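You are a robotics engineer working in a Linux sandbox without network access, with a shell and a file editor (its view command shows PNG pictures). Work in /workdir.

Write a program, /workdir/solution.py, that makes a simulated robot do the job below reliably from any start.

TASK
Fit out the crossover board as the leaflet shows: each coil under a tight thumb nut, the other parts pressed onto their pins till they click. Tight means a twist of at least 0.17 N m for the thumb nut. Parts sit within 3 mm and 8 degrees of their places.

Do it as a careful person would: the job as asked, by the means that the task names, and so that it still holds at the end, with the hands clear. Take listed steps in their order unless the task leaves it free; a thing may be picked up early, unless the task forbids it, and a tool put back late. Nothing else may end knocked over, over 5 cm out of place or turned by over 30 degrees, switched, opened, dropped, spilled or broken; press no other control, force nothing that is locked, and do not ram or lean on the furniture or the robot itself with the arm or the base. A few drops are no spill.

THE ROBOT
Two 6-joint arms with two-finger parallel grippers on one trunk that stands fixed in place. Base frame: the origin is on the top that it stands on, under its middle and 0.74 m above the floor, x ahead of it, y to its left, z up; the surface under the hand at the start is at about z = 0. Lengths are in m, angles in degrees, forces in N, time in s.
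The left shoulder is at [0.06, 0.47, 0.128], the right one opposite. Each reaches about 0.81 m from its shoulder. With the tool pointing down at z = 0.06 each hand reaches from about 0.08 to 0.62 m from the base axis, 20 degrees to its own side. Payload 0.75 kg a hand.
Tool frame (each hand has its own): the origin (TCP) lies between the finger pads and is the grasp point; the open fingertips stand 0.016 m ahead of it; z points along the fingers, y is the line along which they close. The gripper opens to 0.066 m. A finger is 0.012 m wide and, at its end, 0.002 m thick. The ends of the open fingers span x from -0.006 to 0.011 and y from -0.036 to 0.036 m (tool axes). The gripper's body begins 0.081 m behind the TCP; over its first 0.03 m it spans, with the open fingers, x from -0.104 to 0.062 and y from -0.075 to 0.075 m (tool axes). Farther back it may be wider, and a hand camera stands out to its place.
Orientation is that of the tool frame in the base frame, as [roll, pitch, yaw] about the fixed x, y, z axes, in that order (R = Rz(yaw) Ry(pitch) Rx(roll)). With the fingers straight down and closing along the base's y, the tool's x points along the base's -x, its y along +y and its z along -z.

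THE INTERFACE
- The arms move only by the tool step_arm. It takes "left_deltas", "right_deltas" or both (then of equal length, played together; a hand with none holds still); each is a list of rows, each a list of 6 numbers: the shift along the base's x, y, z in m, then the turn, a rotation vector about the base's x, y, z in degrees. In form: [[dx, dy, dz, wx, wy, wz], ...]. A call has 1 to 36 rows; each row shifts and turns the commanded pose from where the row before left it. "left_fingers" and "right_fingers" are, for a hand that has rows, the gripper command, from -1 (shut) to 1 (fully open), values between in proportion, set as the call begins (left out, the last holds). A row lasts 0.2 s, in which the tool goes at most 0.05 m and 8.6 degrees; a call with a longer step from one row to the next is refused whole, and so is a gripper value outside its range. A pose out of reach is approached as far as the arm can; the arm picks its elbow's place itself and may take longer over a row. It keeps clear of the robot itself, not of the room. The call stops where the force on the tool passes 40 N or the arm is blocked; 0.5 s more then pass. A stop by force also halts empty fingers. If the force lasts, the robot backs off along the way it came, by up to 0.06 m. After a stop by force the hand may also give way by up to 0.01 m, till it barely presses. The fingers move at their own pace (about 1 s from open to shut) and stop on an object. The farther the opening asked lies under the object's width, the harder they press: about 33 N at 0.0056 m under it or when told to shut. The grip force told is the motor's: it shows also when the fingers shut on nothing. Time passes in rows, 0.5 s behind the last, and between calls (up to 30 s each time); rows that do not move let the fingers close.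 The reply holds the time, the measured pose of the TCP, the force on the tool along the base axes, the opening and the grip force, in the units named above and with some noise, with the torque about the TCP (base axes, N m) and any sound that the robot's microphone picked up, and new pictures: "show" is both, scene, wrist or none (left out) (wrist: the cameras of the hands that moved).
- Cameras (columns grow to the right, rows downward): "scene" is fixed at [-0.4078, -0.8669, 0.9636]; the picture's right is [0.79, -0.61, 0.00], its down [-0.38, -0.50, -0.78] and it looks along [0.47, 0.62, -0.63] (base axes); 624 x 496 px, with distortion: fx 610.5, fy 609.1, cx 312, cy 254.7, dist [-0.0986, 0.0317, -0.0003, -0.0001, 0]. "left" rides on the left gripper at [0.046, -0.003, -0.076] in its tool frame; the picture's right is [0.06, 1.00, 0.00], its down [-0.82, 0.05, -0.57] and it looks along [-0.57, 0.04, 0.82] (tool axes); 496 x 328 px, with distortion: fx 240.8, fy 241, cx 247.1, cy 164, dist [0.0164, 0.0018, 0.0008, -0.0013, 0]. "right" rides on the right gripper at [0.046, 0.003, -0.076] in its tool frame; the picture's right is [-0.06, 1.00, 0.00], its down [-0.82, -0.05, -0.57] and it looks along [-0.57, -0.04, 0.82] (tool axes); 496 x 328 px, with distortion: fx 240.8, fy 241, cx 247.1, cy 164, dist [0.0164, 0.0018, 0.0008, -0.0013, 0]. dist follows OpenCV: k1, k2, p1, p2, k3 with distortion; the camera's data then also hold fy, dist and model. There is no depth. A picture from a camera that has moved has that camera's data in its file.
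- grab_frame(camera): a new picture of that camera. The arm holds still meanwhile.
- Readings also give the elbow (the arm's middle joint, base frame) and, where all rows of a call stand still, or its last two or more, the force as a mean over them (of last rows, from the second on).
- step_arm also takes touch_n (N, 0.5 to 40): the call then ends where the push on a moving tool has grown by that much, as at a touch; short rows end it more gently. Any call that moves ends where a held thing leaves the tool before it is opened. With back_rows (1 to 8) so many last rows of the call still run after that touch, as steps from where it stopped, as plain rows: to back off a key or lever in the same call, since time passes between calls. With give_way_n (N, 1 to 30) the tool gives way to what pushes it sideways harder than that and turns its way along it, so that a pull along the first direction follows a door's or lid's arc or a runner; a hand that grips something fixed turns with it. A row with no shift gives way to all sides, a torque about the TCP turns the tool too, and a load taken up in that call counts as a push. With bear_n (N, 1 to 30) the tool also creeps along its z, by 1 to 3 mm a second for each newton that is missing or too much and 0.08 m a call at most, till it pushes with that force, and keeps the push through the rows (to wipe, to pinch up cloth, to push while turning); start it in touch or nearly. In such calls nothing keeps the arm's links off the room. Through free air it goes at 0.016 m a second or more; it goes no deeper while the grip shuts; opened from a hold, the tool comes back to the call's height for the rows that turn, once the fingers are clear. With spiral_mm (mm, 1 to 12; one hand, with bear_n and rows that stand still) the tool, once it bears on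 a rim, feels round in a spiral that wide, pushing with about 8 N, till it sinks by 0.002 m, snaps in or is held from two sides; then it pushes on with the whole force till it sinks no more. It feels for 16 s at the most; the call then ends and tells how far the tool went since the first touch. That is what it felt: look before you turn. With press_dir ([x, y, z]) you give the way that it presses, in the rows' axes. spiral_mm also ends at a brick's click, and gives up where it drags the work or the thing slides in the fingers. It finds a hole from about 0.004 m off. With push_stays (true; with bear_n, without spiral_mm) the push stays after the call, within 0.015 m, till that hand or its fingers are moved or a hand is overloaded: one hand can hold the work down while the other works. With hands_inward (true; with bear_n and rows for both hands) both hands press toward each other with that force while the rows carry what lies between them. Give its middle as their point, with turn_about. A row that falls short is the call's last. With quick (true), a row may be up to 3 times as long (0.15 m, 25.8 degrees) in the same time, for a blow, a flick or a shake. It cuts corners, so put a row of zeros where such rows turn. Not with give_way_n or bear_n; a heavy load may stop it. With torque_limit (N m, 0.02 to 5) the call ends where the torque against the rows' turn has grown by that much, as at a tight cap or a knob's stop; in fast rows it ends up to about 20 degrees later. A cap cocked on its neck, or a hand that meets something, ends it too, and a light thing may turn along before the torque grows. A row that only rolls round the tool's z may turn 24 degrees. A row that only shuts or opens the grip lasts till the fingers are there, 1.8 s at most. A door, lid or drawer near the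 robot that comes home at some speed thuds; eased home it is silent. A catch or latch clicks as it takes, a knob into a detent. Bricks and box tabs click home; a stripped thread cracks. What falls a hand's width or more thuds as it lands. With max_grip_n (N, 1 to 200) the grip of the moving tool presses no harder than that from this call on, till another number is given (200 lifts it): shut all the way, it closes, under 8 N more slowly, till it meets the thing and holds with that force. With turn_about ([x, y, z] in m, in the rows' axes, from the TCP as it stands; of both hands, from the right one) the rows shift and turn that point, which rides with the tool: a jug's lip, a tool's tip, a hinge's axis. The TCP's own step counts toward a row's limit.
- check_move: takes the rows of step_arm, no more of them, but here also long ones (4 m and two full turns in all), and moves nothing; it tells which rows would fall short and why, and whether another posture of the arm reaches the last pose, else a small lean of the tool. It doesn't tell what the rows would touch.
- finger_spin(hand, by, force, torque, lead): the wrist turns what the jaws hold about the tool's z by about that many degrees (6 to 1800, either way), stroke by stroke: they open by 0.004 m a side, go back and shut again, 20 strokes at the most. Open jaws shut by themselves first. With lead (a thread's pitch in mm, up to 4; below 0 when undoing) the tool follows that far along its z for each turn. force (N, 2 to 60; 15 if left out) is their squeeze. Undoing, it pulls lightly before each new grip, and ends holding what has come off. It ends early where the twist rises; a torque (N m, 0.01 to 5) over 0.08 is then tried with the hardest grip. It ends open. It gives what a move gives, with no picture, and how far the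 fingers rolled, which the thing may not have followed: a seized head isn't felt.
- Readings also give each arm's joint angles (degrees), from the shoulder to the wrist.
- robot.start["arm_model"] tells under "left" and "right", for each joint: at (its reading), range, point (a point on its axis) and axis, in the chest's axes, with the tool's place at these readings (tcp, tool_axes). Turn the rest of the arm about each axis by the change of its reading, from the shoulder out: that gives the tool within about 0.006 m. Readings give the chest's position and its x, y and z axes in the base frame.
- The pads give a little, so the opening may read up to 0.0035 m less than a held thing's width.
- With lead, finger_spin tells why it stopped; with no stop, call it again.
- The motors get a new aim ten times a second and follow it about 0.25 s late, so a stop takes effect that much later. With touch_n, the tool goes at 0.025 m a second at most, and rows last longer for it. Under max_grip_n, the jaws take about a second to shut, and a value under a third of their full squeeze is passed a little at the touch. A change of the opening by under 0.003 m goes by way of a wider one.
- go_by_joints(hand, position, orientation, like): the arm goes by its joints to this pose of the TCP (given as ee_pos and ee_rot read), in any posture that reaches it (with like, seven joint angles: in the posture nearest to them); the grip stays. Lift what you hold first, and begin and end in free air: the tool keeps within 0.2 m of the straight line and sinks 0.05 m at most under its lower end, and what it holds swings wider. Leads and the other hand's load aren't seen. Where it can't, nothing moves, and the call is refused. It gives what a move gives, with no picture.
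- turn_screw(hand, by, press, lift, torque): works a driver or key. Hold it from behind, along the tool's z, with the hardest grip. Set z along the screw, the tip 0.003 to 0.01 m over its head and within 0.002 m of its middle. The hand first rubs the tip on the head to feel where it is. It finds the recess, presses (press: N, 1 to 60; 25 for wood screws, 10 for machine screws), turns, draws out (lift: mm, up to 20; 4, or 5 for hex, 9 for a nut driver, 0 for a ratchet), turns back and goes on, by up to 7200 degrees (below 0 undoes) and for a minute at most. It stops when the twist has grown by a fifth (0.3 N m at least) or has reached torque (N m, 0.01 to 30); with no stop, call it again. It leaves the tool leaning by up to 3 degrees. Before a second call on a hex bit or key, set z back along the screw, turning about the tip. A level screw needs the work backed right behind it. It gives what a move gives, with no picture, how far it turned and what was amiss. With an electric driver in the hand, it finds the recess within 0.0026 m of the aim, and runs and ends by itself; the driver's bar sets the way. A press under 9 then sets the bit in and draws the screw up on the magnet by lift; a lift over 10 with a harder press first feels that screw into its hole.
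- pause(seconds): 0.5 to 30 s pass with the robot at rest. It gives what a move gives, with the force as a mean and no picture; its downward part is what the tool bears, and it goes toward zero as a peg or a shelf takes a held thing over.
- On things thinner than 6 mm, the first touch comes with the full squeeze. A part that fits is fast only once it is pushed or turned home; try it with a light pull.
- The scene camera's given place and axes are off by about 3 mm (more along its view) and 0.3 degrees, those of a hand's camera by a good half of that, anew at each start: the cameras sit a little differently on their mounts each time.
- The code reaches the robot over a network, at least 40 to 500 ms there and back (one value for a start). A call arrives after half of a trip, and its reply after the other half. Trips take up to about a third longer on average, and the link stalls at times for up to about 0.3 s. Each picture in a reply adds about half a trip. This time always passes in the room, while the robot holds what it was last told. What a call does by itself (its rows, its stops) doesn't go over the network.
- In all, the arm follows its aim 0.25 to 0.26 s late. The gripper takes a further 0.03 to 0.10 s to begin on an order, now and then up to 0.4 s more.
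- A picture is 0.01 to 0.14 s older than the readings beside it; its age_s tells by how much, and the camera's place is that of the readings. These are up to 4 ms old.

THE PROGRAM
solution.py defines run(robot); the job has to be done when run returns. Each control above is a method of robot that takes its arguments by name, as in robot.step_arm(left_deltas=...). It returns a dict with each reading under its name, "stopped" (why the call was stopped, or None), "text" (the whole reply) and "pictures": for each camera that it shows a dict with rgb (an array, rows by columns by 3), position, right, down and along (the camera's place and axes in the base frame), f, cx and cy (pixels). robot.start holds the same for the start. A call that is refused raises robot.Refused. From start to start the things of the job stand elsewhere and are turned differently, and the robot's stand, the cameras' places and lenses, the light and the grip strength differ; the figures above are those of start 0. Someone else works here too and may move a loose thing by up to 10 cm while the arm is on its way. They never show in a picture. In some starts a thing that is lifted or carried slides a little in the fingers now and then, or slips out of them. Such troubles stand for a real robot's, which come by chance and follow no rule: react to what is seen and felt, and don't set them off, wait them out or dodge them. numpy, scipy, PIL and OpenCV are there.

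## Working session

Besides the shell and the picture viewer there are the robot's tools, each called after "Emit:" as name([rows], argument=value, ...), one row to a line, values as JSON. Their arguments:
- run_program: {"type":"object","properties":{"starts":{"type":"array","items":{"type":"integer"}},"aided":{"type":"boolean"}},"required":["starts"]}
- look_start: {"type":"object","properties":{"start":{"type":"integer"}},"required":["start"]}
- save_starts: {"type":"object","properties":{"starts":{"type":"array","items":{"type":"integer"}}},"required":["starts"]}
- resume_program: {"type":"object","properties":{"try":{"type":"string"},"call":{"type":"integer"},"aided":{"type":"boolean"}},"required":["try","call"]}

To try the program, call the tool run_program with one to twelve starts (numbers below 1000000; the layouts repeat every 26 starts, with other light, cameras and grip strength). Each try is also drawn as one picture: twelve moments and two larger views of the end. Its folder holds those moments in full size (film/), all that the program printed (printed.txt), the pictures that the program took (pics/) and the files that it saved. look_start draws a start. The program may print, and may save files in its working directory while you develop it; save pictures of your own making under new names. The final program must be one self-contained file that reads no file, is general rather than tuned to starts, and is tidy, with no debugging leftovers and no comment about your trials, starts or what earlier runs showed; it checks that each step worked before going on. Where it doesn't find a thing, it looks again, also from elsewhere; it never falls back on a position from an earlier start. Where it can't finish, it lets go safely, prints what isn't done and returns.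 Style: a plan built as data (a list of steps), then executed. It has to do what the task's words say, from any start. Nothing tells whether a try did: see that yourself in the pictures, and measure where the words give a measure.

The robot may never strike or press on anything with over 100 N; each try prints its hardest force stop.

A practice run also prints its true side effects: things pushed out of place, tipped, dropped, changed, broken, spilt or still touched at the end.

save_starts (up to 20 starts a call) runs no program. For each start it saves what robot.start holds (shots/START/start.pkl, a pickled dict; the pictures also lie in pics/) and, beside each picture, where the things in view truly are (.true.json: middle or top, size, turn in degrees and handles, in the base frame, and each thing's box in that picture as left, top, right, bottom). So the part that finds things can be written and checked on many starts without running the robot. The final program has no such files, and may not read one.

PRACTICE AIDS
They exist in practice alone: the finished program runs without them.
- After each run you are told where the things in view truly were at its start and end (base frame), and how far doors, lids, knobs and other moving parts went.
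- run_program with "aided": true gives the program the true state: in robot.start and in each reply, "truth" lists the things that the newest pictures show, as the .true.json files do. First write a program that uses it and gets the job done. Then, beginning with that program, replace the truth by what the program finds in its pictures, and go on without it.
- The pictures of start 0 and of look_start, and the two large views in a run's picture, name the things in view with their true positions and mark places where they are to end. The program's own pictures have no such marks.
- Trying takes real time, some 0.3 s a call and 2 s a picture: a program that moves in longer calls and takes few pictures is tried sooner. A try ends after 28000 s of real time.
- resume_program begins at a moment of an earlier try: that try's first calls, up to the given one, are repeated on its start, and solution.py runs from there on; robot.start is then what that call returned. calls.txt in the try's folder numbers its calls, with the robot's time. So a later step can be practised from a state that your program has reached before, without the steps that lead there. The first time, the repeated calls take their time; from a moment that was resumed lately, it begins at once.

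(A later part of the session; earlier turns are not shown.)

```bash
cd /workdir; cat src/c_arm.py src/d_shape.py
```

```text
# ---------------------------------------------------------------- the arms

FULL_OPENING = 0.066
STILL = [0.0] * 6
TOOL_AXES = np.array([[0, 0, 1, 0], [0, 1, 0, 0], [-1, 0, 0, 0], [0, 0, 0, 1.0]])


class Setback(Exception):
    """Something went otherwise than planned; the step can be tried again."""


class Defeat(Setback):
    """A setback after which another try is of no use."""


class Arm:
    """One arm: its kinematics, the errors of its readings, and its motions between true poses.

    Its angles are the waist's azimuth, the dips of the upper arm and of the forearm against it,
    and the wrist's roll, pitch and roll.
    """

    def __init__(self, robot, side):
        self.robot, self.side, self.reply = robot, side, robot.start
        model = robot.start["arm_model"][side]
        points = np.array(model["point"])
        self.shoulder = points[1] + robot.start["chest position"]
        self.upper, self.fore = norm(points[3] - points[1]), norm(points[5] - points[3])
        self.hand = norm(model["tcp"] - points[5])
        self.ranges = np.array(model["range"])[[0, 1, 3, 4, 5, 6]] * DEG
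        self.ranges[4, 0] = 12 * DEG    # the wrist stays bent, clear of its singular pose
        self.zeros = np.array([0, *(np.array(model["at"])[[1, 3]] * DEG - self.angles(self.reading())[1:3]), 0, 0, 0])
        self.offsets = np.zeros(6)
        self.told_mount = self.mount = inv(self.reading()) @ View(robot.start["pictures"][side]).told
        self.aim = self.reading()
        self.came_from = self.aim[:3, 3]
        self.load = None
        self.held = None
        self.clicks = 0

    # Kinematics.

    def forward(self, angles):
        frame = pose(self.shoulder, (0, 0, angles[0])) @ pose(turn=(0, angles[1], 0))
        frame = frame @ pose((self.upper, 0, 0), (0, angles[2], 0)) @ pose((self.fore, 0, 0), (angles[3], 0, 0))
        return frame @ pose(turn=(0, angles[4], 0)) @ pose((self.hand, 0, 0), (angles[5], 0, 0)) @ TOOL_AXES

    def wrist(self, tool):
        return tool[:3, 3] - self.hand * tool[:3, 2] - self.shoulder

    def angles(self, tool):
        x, y, z = self.wrist(tool)
        span = min(norm((x, y, z)), self.upper + self.fore - 1e-6)
        bend = np.arccos((span ** 2 - self.upper ** 2 - self.fore ** 2) / (2 * self.upper * self.fore))
        dip = -np.arctan2(z, np.hypot(x, y)) - np.arcsin(self.fore * np.sin(bend) / span)
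        azimuth = np.arctan2(y, x)
        rest = (pose(turn=(0, 0, azimuth)) @ pose(turn=(0, dip + bend, 0))).T @ tool @ TOOL_AXES.T
        return np.array([azimuth, dip, bend, np.arctan2(rest[1, 0], -rest[2, 0]),
                         np.arccos(np.clip(rest[0, 0], -1, 1)), np.arctan2(rest[0, 1], rest[0, 2])])

    def slack(self, tool):
        """How far the pose is within reach, in m; a degree to a joint's end counts as a mm."""
        angles = self.angles(tool) - self.offsets + self.zeros
        joints = min((angles - self.ranges[:, 0]).min(), (self.ranges[:, 1] - angles).min()) / DEG - 3
        return min(joints * MM, self.upper + self.fore - 3 * MM - norm(self.wrist(tool)))

    def within_reach(self, tool):
        """The pose, drawn toward the shoulder as far as needed."""
        wrist = self.wrist(tool)
        radius = np.sqrt((self.upper + self.fore - 0.012) ** 2 - wrist[2] ** 2)
        return moved(tool, -max(0, norm(wrist[:2]) - radius) * unit(wrist * (1, 1, 0)))

    def between(self, start, end):
        """Poses on the straight line from one pose to another, with the wrist's joints turning evenly."""
        first, last = self.angles(start), self.angles(end)
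        count = int(max(norm(end[:3, 3] - start[:3, 3]) / 0.038, abs(last - first).max() / (7 * DEG))) + 1
        path = []
        for share in np.arange(1, count + 1) / count:
            tool = self.forward(first + share * (last - first))
            tool[:3, 3] = start[:3, 3] + share * (end[:3, 3] - start[:3, 3])
            path.append(self.within_reach(tool))
        return path

    def reading(self):
        turn = Rotation.from_euler("xyz", self.reply[self.side + "_ee_rot"], degrees=True).as_rotvec()
        return pose(self.reply[self.side + "_ee_pos"], turn)

    def corrected(self, reading):
        return self.forward(self.angles(reading) + self.offsets)

    def tool(self):
        """The tool's true pose."""
        return self.corrected(self.reading())

    def opening(self):
        return self.reply[self.side + "_grip_width"]

    # Friction: a joint stands still till its aim leads it by the half width of a band.

    def band(self, angles):
        """The middle and the half width of each joint's band; both grow with the arm's leverage."""
        reach = self.upper * np.cos(angles[1]) + self.fore * np.cos(angles[1] + angles[2])
        return (np.array([0, 0.22 - 2.72 * reach, -0.5, 0, 0.1, 0]) * DEG,
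                np.array([0.15, 1.7 * reach - 0.03, 0.39, 0.14, 0.13, 0.12]) * DEG)

    def centred(self):
        """The aim at which the joints stand in the middle of their bands."""
        angles = self.angles(self.reading())
        return self.forward(angles + self.band(angles)[0])

    def rows_through(self, path, pace):
        """Rows through true poses. Each joint is led by its band as it moves, and not at all in the end."""
        tools = [self.tool()]
        for tool in path:
            change = difference(tool, tools[-1])
            count = int(max(norm(change[:3]) / pace, norm(change[3:]) / (7 * DEG))) + 1
            tools += [moved(tools[-1], *np.split(change * k / count, 2)) for k in range(1, count + 1)]
        angles = np.unwrap([self.angles(tool) for tool in tools], axis=0) - self.offsets
        last, goals = angles[0], [*angles[1:-1], *(angles[-1] - np.outer((0.4, 0.1, 0, 0), angles[-1] - angles[-2]))]
        lead, aims = np.zeros(6), [self.aim]
        for goal in goals:
            moves = abs(goal - last) > 0.06 * DEG
            lead, last = np.where(moves, np.sign(goal - last), lead), np.where(moves, goal, last)
            middle, half = self.band(goal)
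            aims.append(self.forward(goal + middle + lead * half))
        aims.append(self.forward(goal + middle))
        rows = []
        for change in map(difference, aims[1:], aims):
            count = int(max(norm(change[:3]) / 0.049, norm(change[3:]) / (8.5 * DEG))) + 1
            rows += [change / count] * count
        return rows

    # Calls.

    def deltas(self, rows):
        return {self.side + "_deltas": [[*map(float, row[:3]), *map(float, np.degrees(row[3:]))] for row in rows]}

    def step(self, rows, opening=None, **options):
        """Plays rows of shifts and turns; with an opening, the fingers go there."""
        if opening is not None:
            options[self.side + "_fingers"] = float(np.clip(2 * opening / FULL_OPENING - 1, -1, 1))
        self.reply = self.robot.step_arm(**self.deltas(rows), **options)
        self.clicks += "snap" in self.reply["text"]
        for row in rows:
            self.aim = moved(self.aim, row[:3], row[3:])
        if "bear_n" in options:
            self.aim = self.reading()
        elif self.reply["stopped"]:
            self.aim = self.centred()
        return self.reply

    def push(self, path, pace, **options):
        """Moves through true poses, though something may hold the tool back."""
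        rows, self.came_from = self.rows_through(path, pace), self.tool()[:3, 3]
        for first in range(0, len(rows), 36):
            if self.step(rows[first:first + 36], **options)["stopped"]:
                raise Setback(self.reply["stopped"])

    def follow(self, path, pace=0.04, **options):
        """Moves through true poses in free air, where the joints show how the aim really lies."""
        self.push(path, pace, **options)
        self.aim = moved(self.aim, *np.split(difference(self.centred(), self.aim) / 2, 2))

    def settle(self, goal, within=1.0 * MM, tries=4):
        """Works off what is left between the tool and a goal close by."""
        for _ in range(tries):
            error = difference(goal, self.tool())
            if norm(error[:2]) < within and abs(error[2]) < 2 * within and norm(error[3:]) < 1 * DEG:
                return
            self.follow([goal], pace=0.01)

    def lower(self, tool, beyond=0.0):
        """Goes down to a pose, or a little beyond. Returns how far above the pose the tool has stayed."""
        self.push([raised(tool, -beyond)], 0.005)
        return self.tool()[2, 3] - tool[2, 3]

    def bear(self, force):
        self.step([STILL] * 6, bear_n=force, press_dir=[0, 0, -1])

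    def roll(self, angle, pace, **options):
        """Turns the last joint alone to the angle."""
        turn = angle - self.angles(self.aim)[5]
        count = int(abs(turn) / pace) + 1
        return self.step([np.r_[0, 0, 0, self.aim[:3, 2] * turn / count]] * count, **options)

    def can_follow(self, path):
        """Asks the robot whether the arm keeps clear of its own body on the path."""
        aims = [self.aim] + [self.forward(self.angles(tool) - self.offsets) for tool in path[::-4][::-1]]
        return "fall short" not in self.robot.check_move(**self.deltas(map(difference, aims[1:], aims)))["text"]

    def look(self):
        """A picture from the hand, with the camera's pose as well as it is known."""
        view = View(self.robot.grab_frame(camera=self.side)["pictures"][self.side])
        view.opening = self.opening()
        self.place_view(view)
        return view

    def place_view(self, view):
        view.tool = self.corrected(view.told @ inv(self.told_mount))
        view.camera = view.tool @ self.mount
        view.mask_fingers(self.mount)


def calibrate(arms, sightings, board):
    """Fits the arms' joint offsets and the board's pose to the cameras' poses as seen from the board."""
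    spread = np.array([0.7, 0.7, 0.7, 3, 2, 5] * len(arms)) * DEG
    read = [arm.angles(view.told @ inv(arm.told_mount)) for arm, view, _ in sightings]

    def errors(values):
        frame = standing(*values[:2], BOARD_TOP, values[2])
        offsets = dict(zip(arms, values[3:].reshape(-1, 6)))
        misses = [difference(frame @ seen, arm.forward(angles + offsets[arm]) @ arm.mount)
                  for (arm, _, seen), angles in zip(sightings, read)]
        return np.r_[np.ravel(np.array(misses) / ([0.6 * MM] * 3 + [0.15 * DEG] * 3)), values[3:] / spread]

    start = np.r_[board[:2, 3], yaw_of(board), np.ravel([arm.offsets for arm in arms])]
    fit = least_squares(errors, start, loss="soft_l1", f_scale=2.0, x_scale=0.01)
    for arm, offsets in zip(arms, fit.x[3:].reshape(-1, 6)):
        arm.offsets = offsets
    return standing(*fit.x[:2], BOARD_TOP, fit.x[2])


# ---------------------------------------------------------------- shapes

class Prism:
    """An upright convex solid, given in mm: a box (length, width) or a cylinder (diameter)."""

    def __init__(self, size, low, high, colour=None):
        self.round, self.colour = len(size) == 1, colour
        self.low, self.high = low * MM, high * MM
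        angles = np.arange(32) * np.pi / 16
        corners = np.c_[np.cos(angles), np.sin(angles)] if self.round else np.array([(1, 1), (-1, 1), (-1, -1), (1, -1)])
        self.corners = np.pad(corners * size * MM / 2, ((0, 0), (0, 1)))
        self.sides = np.roll(self.corners, -1, 0) - self.corners
        self.normals = np.vstack([unit(np.cross(self.sides, UP)), UP, -UP])
        self.limits = np.r_[(self.normals[:-2] * self.corners).sum(1), self.high, -self.low]

    def distance(self, points):
        """How far the points lie outside it, at the least. Heights are surer, so a gap above counts threefold."""
        gaps = points @ self.normals.T - self.limits
        return np.maximum(gaps.max(-1), 3 * gaps[..., -2])

    def hides(self, points, eye):
        start, end = points @ self.normals.T - self.limits + 0.1 * MM, self.normals @ eye - self.limits
        crossing = start / np.where(abs(start - end) < 1e-9, 1e-9, start - end)
        enters = np.where(start > 0, np.where(end > 0, 1, crossing), 0).max(1)
        return enters < np.where((start <= 0) & (end > 0), crossing, 1).min(1)

    def edges(self, step):
        """Rows of a point on an edge, its tangent and the normals of the two faces that meet there."""
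        rows = []
        for index, (corner, side, normal) in enumerate(zip(self.corners, self.sides, self.normals)):
            for (height, cap), share in product(((self.high, UP), (self.low, -UP)), shares(norm(side), step)):
                rows.append((corner + share * side + height * UP, unit(side), normal, cap))
            for share in shares(self.high - self.low, step):
                height = self.low + share * (self.high - self.low)
                rows.append((corner + height * UP, UP, normal, self.normals[:-2][index - 1]))
        return np.array(rows)

    def patches(self):
        """Rows of a point on a face, clear of its edges, and the face's normal times the area that it stands for."""
        middles = (self.corners + self.sides / 2)[::3 if self.round else 1]
        spots = np.vstack([middles] + [middles + share * self.sides for share in (-0.3, 0.3) if not self.round])
        cap = np.cross(self.corners, self.sides).sum(0) / 4 / len(spots) + 0 * spots
        rows = [(spots * share + height * UP, side * cap)
                for share in (0.5, 0.72) for height, side in ((self.high, 1), (self.low, -1))]
        if self.high - self.low > 4 * MM:
            wall = np.cross(self.sides, UP) * (self.high - self.low) * len(self.sides) / len(spots) / 3
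            wall = np.resize(wall[::3 if self.round else 1], spots.shape)
            rows += [(spots + (self.low + share * (self.high - self.low)) * UP, wall) for share in (0.17, 0.45, 0.85)]
        return np.vstack([np.stack(row, 1) for row in rows])


def shares(length, step):
    count = max(1, round(length / step))
    return (np.arange(count) + 0.5) / count


class Shape:
    """Prisms on a common upright axis, whose origin is the middle of the underside."""

    def __init__(self, *prisms, step=2.5 * MM):
        self.prisms = prisms
        edges, patches = [p.edges(step) for p in prisms], [p.patches() for p in prisms]
        self.edges, self.patches = np.vstack(edges), np.vstack(patches)
        self.is_smooth = np.concatenate([p.round & (e[:, 1, 2] > 0.5) for p, e in zip(prisms, edges)])
        self.colours = np.concatenate([[p.colour] * len(rows) for p, rows in zip(prisms, patches)])
        self.points = self.edges[:, 0]
        self.middle = self.points[:, 2].max() / 2 * UP

    def distance(self, points):
        return np.min([prism.distance(points) for prism in self.prisms], 0)

    def hides(self, points, eye):
        return np.any([prism.hides(points, eye) for prism in self.prisms], 0)

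    def heights(self, frame):
        """The heights of its lowest and its highest point."""
        heights = transform(frame, self.points)[:, 2]
        return heights.min(), heights.max()

    def resting(self, turned):
        """The pose with this orientation in which it touches the plane z = 0, its middle over the origin."""
        x, y, _ = transform(turned, self.middle)
        return moved(turned, (-x, -y, -self.heights(turned)[0]))

    def outline(self, frame, view):
        """The edge points that the view shows, their tangents, and which of them are on a silhouette."""
        eye = transform(inv(frame), view.camera[:3, 3])
        facing = np.einsum("nfk,nk->nf", self.edges[:, 2:], eye - self.edges[:, 0]) > 0
        rim = facing[:, 0] != facing[:, 1]
        shown = np.flatnonzero(rim | (facing[:, 0] & ~self.is_smooth))
        shown = shown[~self.hides(self.edges[shown, 0], eye)]
        return self.edges[shown, 0], self.edges[shown, 1], rim[shown]

    def faces(self, frame, view):
        """The points on its faces that the view shows, their colours and their weights: the well lit count most."""
        points, areas = self.patches[:, 0], self.patches[:, 1] / MM ** 2
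        eye = transform(inv(frame), view.camera[:3, 3])
        facing = (unit(areas) * unit(eye - points)).sum(1)
        shown = np.flatnonzero((facing > 0.35) & self.colours.astype(bool))
        shown = shown[~self.hides(points[shown], eye)]
        weights = facing * (0.3 * norm(areas, axis=1) + np.maximum(areas @ frame[2, :3], 0))
        return points[shown], self.colours[shown], weights[shown]


@dataclass
class Kind:
    """A kind of part, with its length, width and height where it is gripped."""
    shape: Shape
    size: np.ndarray
    grips: tuple        # heights of the fingertips over its underside, the best first
    waist: float        # where on its axis it is gripped when it has fallen over
    period: float       # the turn after which it looks the same, or 0 if it is round
    rests: tuple        # the turns about x and y, in degrees, in which it can rest
    marks: np.ndarray = None    # rows of a point, a tangent and a normal, on a line that only its lower end has
    is_box: bool = False

    def squared(self, frame):
        """The frame or, for a round part, the one of the same look whose y is level."""
        return frame if self.period else frame @ pose(turn=(0, 0, np.arctan2(frame[2, 1], frame[2, 0])))

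    def stances(self, tilt):
        """Its poses on a level face with this tilt."""
        period = 2 * np.pi if max(tilt) % 180 and not self.is_box else self.period
        return [self.shape.resting(standing(0, 0, 0, yaw) @ pose(turn=np.array([*tilt, 0]) * DEG))
                for yaw in np.arange(0, period or 0.1, 15 * DEG)]


def block(length, width, height, colour):
    size = (length - 0.6, width - 0.5)
    seam = Prism(size, 7, 7).edges(2 * MM)
    return Kind(Shape(Prism(size, 0, height - 1.3, colour)), np.array([length, width, height]) * MM,
                (8 * MM, max(height - 12, 9) * MM), height / 2 * MM, np.pi,
                ((0, 0), (90, 0), (0, 90)), seam[seam[:, 3, 2] > 0, :3], True)


def can(foot, diameter, height, colour):
    shape = Shape(Prism((foot, foot), 0, 6.5, "black"), Prism((diameter - 0.3,), 6.5, height - 1.7, colour),
                  Prism((diameter - 5.6,), height - 0.3, height - 0.1, "metal"))
    return Kind(shape, np.array([diameter, diameter, height]) * MM, (11 * MM, (height - 15) * MM), (height / 2 + 3) * MM,
                np.pi / 2, ((0, 0), (0, 92), (0, 180)))


def coil(diameter, height):
    shape = Shape(Prism((diameter,), 0, 2, "black"), Prism((diameter - 2,), 2, height - 2, "copper"),
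                  Prism((diameter,), height - 2, height, "black"), Prism((7.5,), height, height + 0.2))
    return Kind(shape, np.array([diameter, diameter, height]) * MM, (max(height - 16, 4) * MM,), height / 2 * MM,
                0, ((0, 0), (0, 90)))


def nut():
    collar = Prism((14,), 0, 4.5, "brass")
    shape = Shape(collar, Prism((24.7,), 4.5, 11.2, "brass"), Prism((6.8,), 11.6, 11.8))
    rim = collar.edges(2 * MM)
    return Kind(shape, np.array([25, 25, 13]) * MM, (3 * MM,), 8.5 * MM,
                0, ((0, 0), (0, 90)), rim[rim[:, 3, 2] < 0][:, [0, 1, 3]])


KINDS = {"large coil": coil(52, 28), "medium coil": coil(40, 22), "small coil": coil(30, 16), "thumb nut": nut(),
         "cement resistor": block(22, 13, 34, "white"), "black capacitor": can(22, 20, 36, "black"),
         "blue capacitor": can(28, 26, 48, "blue"), "red capacitor": block(26, 14, 23, "red"),
         "yellow capacitor": block(34, 18, 28, "yellow"), "tweeter fuse": block(20, 13, 24, "orange"),
         "terminal strip": block(38, 16, 20, "grey")}
```

```bash
cd /workdir; cat src/e_find.py src/f_bench.py src/g_plan.py
```

```text
# ---------------------------------------------------------------- finding things

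EDGE_CONTRAST = 0.05
LEAFLET_WIDTH = 0.42
# The least and the most redness, blueness and brightness of each colour: see View.tints.
COLOURS = {"table": ((-0.05, -0.04, -0.9), (0.04, 0.05, 0.6)), "black": ((-0.05, -0.18, -4.0), (0.2, 0.05, -0.55)),
           "copper": ((0.35, -0.9, -1.7), (0.8, -0.3, 0.1)), "brass": ((0.19, -0.7, -1.0), (0.42, -0.28, 0.7)),
           "grey": ((0.07, -0.14, -0.8), (0.17, -0.06, 0.3)), "white": ((0.1, -0.2, -0.4), (0.2, -0.09, 0.8)),
           "metal": ((0.04, -0.17, -2.0), (0.18, -0.04, 0.9)), "red": ((0.55, -0.28, -1.5), (1.7, 0.0, 0.3)),
           "orange": ((0.45, -1.25, -0.9), (0.95, -0.4, 0.4)), "yellow": ((0.15, -1.8, -1.0), (0.4, -0.75, 0.5)),
           "blue": ((-0.55, 0.2, -1.6), (-0.12, 0.65, -0.1)), "green": ((-1.0, -0.7, -1.8), (-0.03, -0.13, 0.5)),
           "glare": ((0.09, -0.4, 0.35), (0.25, -0.05, 2.0))}
SHINY = ["brass", "metal", "white"]


def likeness(view, pixels, colours):
    """How well the pixels have these colours, from 0 to 1."""
    low, high = np.moveaxis([COLOURS[colour] for colour in colours], 1, 0)
    tints = view.sample(view.tints, pixels)
    return np.clip(1 - (np.maximum(low - tints, tints - high) / (0.04, 0.04, 0.2)).max(-1), 0, 1)


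def contrast(view, pixels, normals):
    """How sharply the colour changes across the edges at these pixels, less its change along them."""
    slopes = view.sample(view.slopes, pixels)
    across = normals[..., :1] * slopes[..., :3] + normals[..., 1:] * slopes[..., 3:]
    along = normals[..., 1:] * slopes[..., :3] - normals[..., :1] * slopes[..., 3:]
    return norm(across, axis=-1) - norm(along, axis=-1)


def fit_shape(shape, guess, views, spread, reaches=(4, 3, 2, 1.5)):
    """The pose near the guess that lays the shape's edges on those in the views.

    The spread is that of a shift and a turn in the outer axes, about the shape's middle.
    """
    middle = pose(shape.middle)
    change = np.zeros(6)

    def placed(c):
        return moved(guess @ middle, c[:3], c[3:]) @ inv(middle)

    for reach in reaches:
        frame, matches = placed(change), []
        offsets = np.arange(-reach - 0.5, reach + 0.6, 0.5)
        for view in views:
            points, tangents, rim = shape.outline(frame, view)
            pixels, normals = view.normals(transform(frame, points), tangents @ frame[:3, :3].T)
            strength = contrast(view, pixels[:, None] + offsets[:, None] * normals[:, None], normals[:, None])
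            offset, best, good = peaks(strength * (1 - 0.4 * (offsets / reach) ** 2 * (reach > 2)), offsets)
            weight = np.clip(strength[np.arange(len(best)), best] / EDGE_CONTRAST - 0.3, 0, 1) * np.where(rim, 1, 0.6)
            matches.append((view, points, pixels + offset[:, None] * normals, normals * (weight * good)[:, None]))

        def errors(c):
            return np.concatenate([((view.project(transform(placed(c), points)) - found) * normals).sum(1)
                                   for view, points, found, normals in matches])

        change, _ = fit_pose(errors, change, spread, reach / 3, rounds=2)
    return placed(change)


def share(values, weights, seen):
    """The weighted mean of each row of values, in which those that aren't seen count little, and as zero."""
    return (values * weights * seen).sum(-1) / ((weights * np.where(seen, 1, 0.2)).sum(-1) + 1e-6)


def support(shape, frame, view, shifts=np.zeros((1, 3)), slack=1.0):
    """For each shift of the shape: the shares of its edges and of its colours that the view bears out."""
    points, tangents, rim = shape.outline(frame, view)
    points = transform(frame, points)
    normals = view.normals(points, tangents @ frame[:3, :3].T)[1]
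    pixels = view.project(points + shifts[:, None])
    strength = np.max([contrast(view, pixels + d * normals, normals) for d in (-slack, 0, slack)], 0)
    edges = share(np.clip(strength / EDGE_CONTRAST, 0, 1), np.where(rim, 1, 0.3), view.sees(pixels))
    spots, colours, weights = shape.faces(frame, view)
    pixels = view.project(transform(frame, spots) + shifts[:, None])
    glare = np.maximum(view.sample(view.smooth, pixels)[..., 0] > 235, likeness(view, pixels, ["glare"]))
    matches = np.maximum(likeness(view, pixels, colours), 0.8 * glare * np.isin(colours, SHINY))
    return edges, share(matches, weights, view.sees(pixels))


def level_grid(middle, reach, cell):
    """Points of a level grid about the middle, in rows along x."""
    xs, ys = (np.arange(-round(r / cell), round(r / cell) + 1) * cell for r in np.broadcast_to(reach, 2))
    return np.stack([*np.meshgrid(xs, ys), np.zeros((len(ys), len(xs)))], -1) + middle


def views_of(views, points):
    """The four nearest views that show most of the points."""
    shown = {view: view.sees(view.project(points)).mean() for view in views}
    return sorted((view for view in views if shown[view] > 0.5),
                  key=lambda view: norm(view.camera[:3, 3] - points.mean(0)) / shown[view] ** 3)[:4]


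def spots_of_things(views, grid, allowed):
    """The places on the grid, best first, where the views agree that something covers the table or the board."""
    total, count = -0.1, 0.1
    for view in views:
        pixels = view.project(grid + 0.01 * UP)
        weight = view.sees(pixels) * np.clip((0.3 / norm(grid - view.camera[:3, 3], axis=-1)) ** 2, 0, 1)
        bare = np.maximum(likeness(view, pixels, ["table"]), likeness(view, pixels, ["green"]))
        total += weight * np.log(1 - 0.85 * bare)
        count += weight
    covered = (np.clip(np.exp(total / count) - 0.4, 0, 1) * allowed).astype(np.float32)
    cell = grid[0, 1, 0] - grid[0, 0, 0]
    blurred = sum(cv2.GaussianBlur(covered, (0, 0), width / cell) for width in (5 * MM, 11 * MM))
    tops = (blurred == cv2.dilate(blurred, np.ones((2 * round(0.01 / cell) + 1,) * 2))) & (blurred > 0.15)
    return grid[tops][np.argsort(-blurred[tops])]


def find_at(shape, views, spot, stances, loose=False):
    """The best pose of the shape near a spot on a level face, and its score up to 1.

    It starts from the best of some stances. Only a loose fit changes their tilt and their height.
    """
    views = views_of(views, transform(pose(spot) @ stances[0], 1.2 * shape.points[::5]))
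    shifts = level_grid(0, 12.5 * MM, 2.5 * MM).reshape(-1, 3)
    starts = []
    for stance in stances if views else ():
        frame = pose(spot) @ stance
        slack = max(1.0, 0.8 * MM * views[0].lens[0, 0] / norm(views[0].camera[:3, 3] - spot))
        edges, colours = np.mean([support(shape, frame, view, shifts, slack) for view in views[:2 + loose]], 0)
        if not starts and colours.max() < (0.15 if loose else 0.3):
            break
        starts.append(((edges + colours).max(), moved(frame, shifts[(edges + colours).argmax()])))
    spread = np.r_[np.array([4, 4, 3 if loose else 0.3]) * MM, np.array([8 if loose else 0.01] * 2 + [8]) * DEG]
    results = [(0.0, None)]
    for _, frame in sorted(starts, key=lambda start: -start[0])[:2 + loose]:
        frame = fit_shape(shape, frame, views, spread, (6, 4, 3, 2, 1.5)[not loose:])
        edges, colours = np.mean([support(shape, frame, view) for view in views], 0)[:, 0]
        results.append((edges * (0.3 + 0.7 * colours), frame))
    return max(results, key=lambda result: result[0])


def marked(kind, frame, view):
    """How much the view speaks for (above 0) or against the dark line at the part's lower end."""
    points, tangents, faces = np.moveaxis(kind.marks @ frame[:3, :3].T, 1, 0)
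    points = points + frame[:3, 3]
    pixels, normals = view.normals(points, tangents)
    seen = view.sees(pixels) & ((faces * unit(view.camera[:3, 3] - points)).sum(1) > 0.7)
    across = view.sample(view.tints, pixels + np.arange(-4, 4.1, 0.5)[:, None, None] * normals)[..., 2]
    darkness = (np.minimum(across[:-8], across[8:]) - across[4:-4]).max(0)
    return ((np.clip(darkness / 0.04, 0, 1) - 0.35) * seen).mean()


def holed(kind, frame, view):
    """How much the view speaks for (above 0) or against two holes in the part's underside."""
    if unit(view.camera[:3, 3] - frame[:3, 3]) @ -frame[:3, 2] < 0.4:
        return 0.0
    middle_line = level_grid(0, (0.43 * kind.size[0], 0.7 * MM), 0.7 * MM)
    brightness = view.sample(view.tints, view.project(transform(frame, middle_line)))[..., 2].max(0)
    darkness = np.median(brightness) - max(half.min() for half in np.array_split(brightness, 2))
    return np.clip(darkness / 0.4, 0, 1) - 0.5


def find_fallen(kind, views, spot):
    """The pose of a part that may lie in any way near the spot, from close views, or None."""
    shape = kind.shape
    finds = [find_at(shape, views, spot, kind.stances(tilt), loose=True) for tilt in kind.rests]
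    finds = [(score, frame) for score, frame in finds if score > 0.55]
    if not finds:
        return None
    if kind.marks is not None:
        finds += [(score, frame @ pose(2 * shape.middle, (np.pi, 0, 0))) for score, frame in finds]
        finds = [(score + np.mean([marked(kind, frame, view) + kind.is_box * holed(kind, frame, view) for view in views]) / 2,
                  frame) for score, frame in finds]
    frame = fit_shape(shape, max(finds, key=lambda find: find[0])[1], views, np.array([3 * MM] * 3 + [3 * DEG] * 3))
    frame = kind.squared(frame)
    if abs(frame[2, :3]).max() > np.cos(15 * DEG):
        frame = levelled(frame @ pose(shape.middle)) @ pose(-shape.middle)
    gap = shape.heights(frame)[0] - spot[2]
    return frame if gap > 3.5 * MM else raised(frame, -gap)


def find_leaflet(views, grid):
    """The middle of the leaflet's lower edge, with x pointing behind it: the bare table ends there."""
    bare = np.max([likeness(view, pixels, ["table"]) * view.sees(pixels)
                   for view, pixels in ((view, view.project(grid)) for view in views)], 0).astype(np.float32)
    cell = grid[0, 1, 0] - grid[0, 0, 0]
    best = (-np.inf, None)
    for yaw in np.arange(-25, 25.1, 1) * DEG:
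        x, y, _ = np.moveaxis(transform(standing(0, 0, 0, -yaw), level_grid(0, (0.15, 0.27), cell)), 2, 0)
        near = (abs(x) < 0.03) & (abs(y) < LEAFLET_WIDTH / 2 + 0.03)
        under = near & (x > 0) & (abs(y) < LEAFLET_WIDTH / 2)
        pattern = (near.astype(np.float32) - 2 * under) / near.sum()
        score = cv2.filter2D(2 * bare - 1, -1, pattern.astype(np.float32), borderType=cv2.BORDER_CONSTANT)
        _, top, _, (column, row) = cv2.minMaxLoc(score, (grid[..., 0] > 0.41).astype(np.uint8))
        if top > best[0]:
            best = (top, standing(*grid[row, column], yaw))
    return best[1] if best[0] > 0.6 else None


# ---------------------------------------------------------------- the bench

TIP = 17 * MM           # from the TCP to the fingertips
PAD = 2 * MM            # the middle of the pads along the tool's x
CRUISE = 0.117          # the TCP's height on its way
STUDS = {"L1": 42, "L2": 36, "L3": 30}
TABLE_MIDDLE, TABLE_REACH = np.array([0.335, 0, 0]), np.array([0.385, 0.58])
FINGER_HULL = np.array([(x, y, 17 - up) for up in range(0, 67, 6)
                        for x in (-1.5 - 0.37 * up, 4, 9 + 0.19 * up) for y in (0, 2 + 0.49 * up)]) * MM
BODY_RING = [(-105, 0), (-105, 20), (-80, 40), (-55, 60), (-30, 77), (0, 77), (30, 77), (58, 54), (62, 0)]
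BODY_HULL = np.array([(x, side * y, z) for side in (-1, 1) for x, y, z in (
    *((x, y, z) for z in (-81, -110, -150) for x, y in BODY_RING),
    *((x, y, z) for y in (0, 24) for x, z in ((63, -64), (78, -83), (85, -110), (85, -150))),
    *((x, y, z) for z in (-200, -240) for x, y in ((-50, 0), (0, 50), (50, 0))))]) * MM


@dataclass(eq=False)
class Part:
    name: str
    frame: np.ndarray
    is_sure: bool = True    # it is known which way up it is
    has_strayed: bool = False
    place: str = None       # where it has been fitted

    @property
    def kind(self):
        return KINDS[self.name]

    @property
    def middle(self):
        return transform(self.frame, self.kind.size[2] / 2 * UP)


def solid(size, low, high):
    return Shape(Prism(size, low, high), step=1.0)


class Bench:
    """Where everything is, as far as it has been seen."""

    def __init__(self, arms):
        self.board = self.leaflet = None
        self.parts = []
        self.fixtures = [(solid((104,), 0, 55), pose()), (solid((80,), 0, 100), pose()),
                         (solid((50,), 0, 600), pose((0, 0, 0.09), (0, -18 * DEG, 0)))]
        for arm in arms:
            foot = pose(arm.shoulder * (1, 1, 0))
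            self.fixtures += [(solid((215,), 0, 25), foot), (solid((140,), 0, 80), foot), (solid((120,), 0, 160), foot)]

    def set_board(self, board):
        self.board = board
        self.fixtures += [(solid((310, 180), -22, 0), board), (solid((356, 26), -22, -15), board)]
        self.fixtures += [(solid((6,), 0, height), self.place(name)) for name, height in STUDS.items()]

    def set_leaflet(self, leaflet):
        self.leaflet = leaflet
        self.fixtures.append((solid((330, 430), -450, 0), leaflet @ pose(turn=(0, -60 * DEG, 0)) @ pose((0.16, 0, 0))))

    def place(self, name):
        return self.board @ pose(np.array([*PRINT[name][:2], 0]) * MM)

    def level(self, points):
        """The height of the board or the table under the points."""
        return BOARD_TOP * (abs(transform(inv(self.board), points)[..., :2]) < BOARD_SIZE / 2).all(-1)

    def grid(self, middle, reach, cell):
        """Points on the table and the board, and at which of them a part's middle could be."""
        grid = level_grid(middle * (1, 1, 0), reach, cell)
        grid[..., 2] = self.level(grid)
        room = np.min([shape.distance(transform(inv(frame), grid + 9 * MM * UP)) for shape, frame in self.fixtures], 0)
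        return grid, (room > 3 * MM) & (abs(grid - TABLE_MIDDLE)[..., :2] < TABLE_REACH).all(-1)

    def room(self, points, but=None):
        """How far the points are from everything but the table and one part."""
        low, high = points.min(0) - 0.06, points.max(0) + 0.06
        near = [(part.kind.shape, part.frame) for part in self.parts
                if part is not but and (low < part.middle).all() and (part.middle < high).all()]
        return np.min([shape.distance(transform(inv(frame), points)) for shape, frame in self.fixtures + near], 0)

    def clearance(self, tool, opening, but=None):
        """The least distance of the gripper from everything but one part."""
        hull = transform(tool, np.vstack([BODY_HULL] + [on_finger(FINGER_HULL, side, opening) for side in (-1, 1)]))
        return min(self.room(hull, but).min(), 3 * hull[:, 2].min())

    def hides(self, points, eye):
        """Which of the points are behind something."""
        things = self.fixtures + [(part.kind.shape, part.frame) for part in self.parts]
        return np.any([shape.hides(transform(inv(frame), points), transform(inv(frame), eye)) for shape, frame in things], 0)

    def identify(self, views, spots, wanted, strays):
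        """Adds the parts at the spots, at most as many of each name as are wanted. Strays may lie in any way."""
        finds, wanted = [], list(wanted)
        for spot in spots:
            clear = [view for view in views if not self.hides([spot + 12 * MM * UP], view.camera[:3, 3])[0]]
            finds += [(*find_at(KINDS[name].shape, clear, spot, KINDS[name].stances(tilt)), name)
                      for name in set(wanted) for tilt in KINDS[name].rests[:None if strays else 1]]
        for score, frame, name in sorted(finds, key=lambda find: -find[0]):
            part = Part(name, frame, not strays, strays)
            if score > 0.5 and name in wanted and all(norm((part.middle - p.middle)[:2]) > 0.018 for p in self.parts):
                self.parts.append(part)
                wanted.remove(name)


# ---------------------------------------------------------------- choosing grasps

BARE_SPOT = pose((0, -62 * MM, 0))          # on the board, where both hands reach
RELAY = 9                                   # the cost of putting a part down on its way
TUMBLE = 40                                 # the cost of each quarter turn that it still needs then
LEANS = (0, 15, -15, 30, -30)
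TIPPING_LEANS = (-40, -35, -45, 50, 55, 45)     # from each of these the hand can swing by a quarter turn


@dataclass(eq=False)
class Grasp:
    arm: Arm
    held: np.ndarray    # the part's pose in the tool's frame
    width: float
    cost: float = 0.0

    @property
    def opening(self):
        return min(self.width + 11 * MM, FULL_OPENING)

    @property
    def landing(self):
        """The part's orientation when it is put down as nearly upright as the hand can lean."""
        x, _, z = self.held[:3, 2 if abs(self.held[1, 2]) < 0.7 else 0]
        leans = np.arctan2(-x, -z) - np.array([0, 90, -90, 180, -180]) * DEG
        return pointing_down((0, 0, 0), 0, leans[abs(leans - 5 * DEG) < 53 * DEG][0]) @ self.held

    def tool(self, frame):
        return frame @ inv(self.held)


@dataclass
class Move:
    """A part taken with a grasp to a goal: its place, or a spot from which it gets there more easily."""
    cost: float
    part: Part
    grasp: Grasp
    goal: np.ndarray
    is_last: bool


def cheapest_first(options):
    return sorted((option for option in options if np.isfinite(option.cost)), key=lambda option: option.cost)


class Planner:
    def __init__(self, arms, bench):
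        self.arms, self.bench = arms, bench
        self.failed = []    # tool poses at which a grip has failed

    def cost(self, grasp, part, frame):
        """How awkward the grasp is with the part at this pose; infinite if it can't be done."""
        tool = grasp.tool(frame)
        slack = min(grasp.arm.slack(tool), grasp.arm.slack(raised(tool, 0.04)))
        if slack < 8 * MM:
            return np.inf
        room = self.bench.clearance(tool, grasp.opening, part)
        if room < 1 * MM:
            return np.inf
        failures = sum(norm((tool - other)[:3, 3]) < 5 * MM and abs(tool[:3, 1] @ other[:3, 1]) > 0.9
                       for other in self.failed)
        return (max(0, 12 - room / MM) ** 2 / 8 + max(0, 25 - slack / MM) / 3
                + abs(grasp.arm.angles(tool)[5]) / np.pi + 25 * failures)

    def grasps(self, part, frame, leans, corners=False):
        """The ways to grip the part at this pose, on its faces or across its corners, the best first."""
        kind, grasps = part.kind, []
        rest = kind.shape.resting(levelled(frame))
        depth = transform(rest, kind.waist * UP)[2]
        heights = [height for height in (max(depth - 7 * MM, 1.5 * MM), 8 * MM) if height < depth + 2 * MM]
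        along = rest[:3, int(abs(rest[2, 0]) > 0.7)]
        turns = np.arange(0, 360, 90 if kind.period or tumbles(rest) == 1 else 22.5) * DEG
        if corners:
            turns = [np.arctan2(x, y) for x, y in kind.size[:2] * [(1, 1), (1, -1), (-1, 1), (-1, -1)]]
        for arm, turn, lean, (rank, height) in product(
                self.arms, turns, leans, enumerate(heights if tumbles(rest) else kind.grips)):
            heading = np.arctan2(along[1], along[0]) + turn
            across = abs(standing(0, 0, 0, heading)[:3, 1] @ rest[:3, :3]).argmax()
            x, y, _ = transform(rest, kind.size[2] / 2 * UP if across == 2 else kind.waist * UP)
            lowest_corner = np.interp(lean, (-40, 0, 40), (-1.5 * MM, PAD * bool(kind.period), 9 * MM))
            tool = pointing_down((x, y, height), heading, lean * DEG) @ pose((-lowest_corner, 0, -TIP))
            width = norm(kind.size[:2]) - 1 * MM if corners and kind.is_box else kind.size[across]
            grasp = Grasp(arm, inv(tool) @ rest, width)
            if across < 2 or lean in LEANS:
                grasp.cost = (rank + 3 * (kind.is_box and across != 1) + abs(lean) / 5
                              + TUMBLE * tumbles(grasp.landing) + self.cost(grasp, part, frame))
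                grasps.append(grasp)
        return cheapest_first(grasps)

    def direct(self, part, frame, place):
        """The moves that take the part from this pose straight to its place, the best first."""
        goals = [place @ standing(0, 0, 0, yaw) for yaw in np.arange(0, 6.2, part.kind.period or 60 * DEG)]
        return cheapest_first(Move(grasp.cost + self.cost(grasp, part, goal), part, grasp, goal, True)
                              for grasp in self.grasps(part, frame, () if tumbles(frame) else (0,)) for goal in goals)

    def free_spots(self, part):
        """Some places with room to put the part down, the nearest to the board first."""
        points = self.bench.grid(self.bench.board[:3, 3], (0.24, 0.33), 0.02)[0].reshape(-1, 3)
        points = points[(points[:, 2] == 0) & (self.bench.room(points + 5 * MM * UP, part) > 0.045)]
        spots = [(self.bench.board @ BARE_SPOT)[:3, 3]]
        for point in sorted(points, key=lambda point: norm(point - spots[0])):
            if min(norm(point - spot) for spot in spots) > 0.07:
                spots.append(point)
        others = [other for other in self.bench.parts if other is not part]
        return [spot for spot in spots if all(
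            norm((spot - other.middle)[:2]) > (other.kind.size[1] + part.kind.size[0]) / 2 + 0.012 for other in others)]

    def put_downs(self, part, grasp, spot):
        """The moves that put the part down on the spot."""
        rest = part.kind.shape.resting(grasp.landing)
        goals = [standing(*spot, yaw_of(self.bench.board) + yaw) @ rest for yaw in np.arange(0, 360, 30) * DEG]
        return cheapest_first(Move(grasp.cost + self.cost(grasp, part, goal), part, grasp, goal, False) for goal in goals)

    def onward(self, part, frame, place):
        """The cost of the best move from this pose to the place or, for a fallen part, toward upright."""
        if not tumbles(frame):
            return min((move.cost for move in self.direct(part, frame, place)), default=np.inf)
        return min((grasp.cost % TUMBLE for grasp in self.grasps(part, part.kind.squared(frame), TIPPING_LEANS)
                    if tumbles(grasp.landing) < tumbles(frame)), default=np.inf)

    def relays(self, part, place, corners=False):
        """The moves to free spots from which the part can go on."""
        grasps = self.grasps(part, part.frame, LEANS + TIPPING_LEANS * bool(tumbles(part.frame)), corners)
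        moves = []
        for spot in self.free_spots(part):
            onward = {}
            for move in (move for grasp in grasps[:16] for move in self.put_downs(part, grasp, spot)):
                yaw = yaw_of(move.goal) % part.kind.period if part.kind.period else 0
                alike = tuple(np.round([*move.goal[:3, 2], yaw * (tumbles(move.goal) != 1)], 1))
                if alike not in onward:
                    onward[alike] = self.onward(part, move.goal, place)
                move.cost += RELAY + onward[alike] + 10 * norm(spot - place[:3, 3])
                moves.append(move)
            if sum(move.cost < grasps[0].cost + 4 * RELAY for move in moves) > 30:
                break
        return moves

    def moves(self, parts, place):
        """The next moves that bring one of the parts toward the place, the best first."""
        direct = cheapest_first(move for part in parts for move in self.direct(part, part.frame, place))
        yield from (move for move in direct if move.cost < RELAY)
        yield from cheapest_first([move for move in direct if move.cost >= RELAY]
                                  + [move for part in parts for move in self.relays(part, place)])
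        yield from cheapest_first(move for part in parts if tumbles(part.frame) != 1
                                  for move in self.relays(part, place, corners=True))
```

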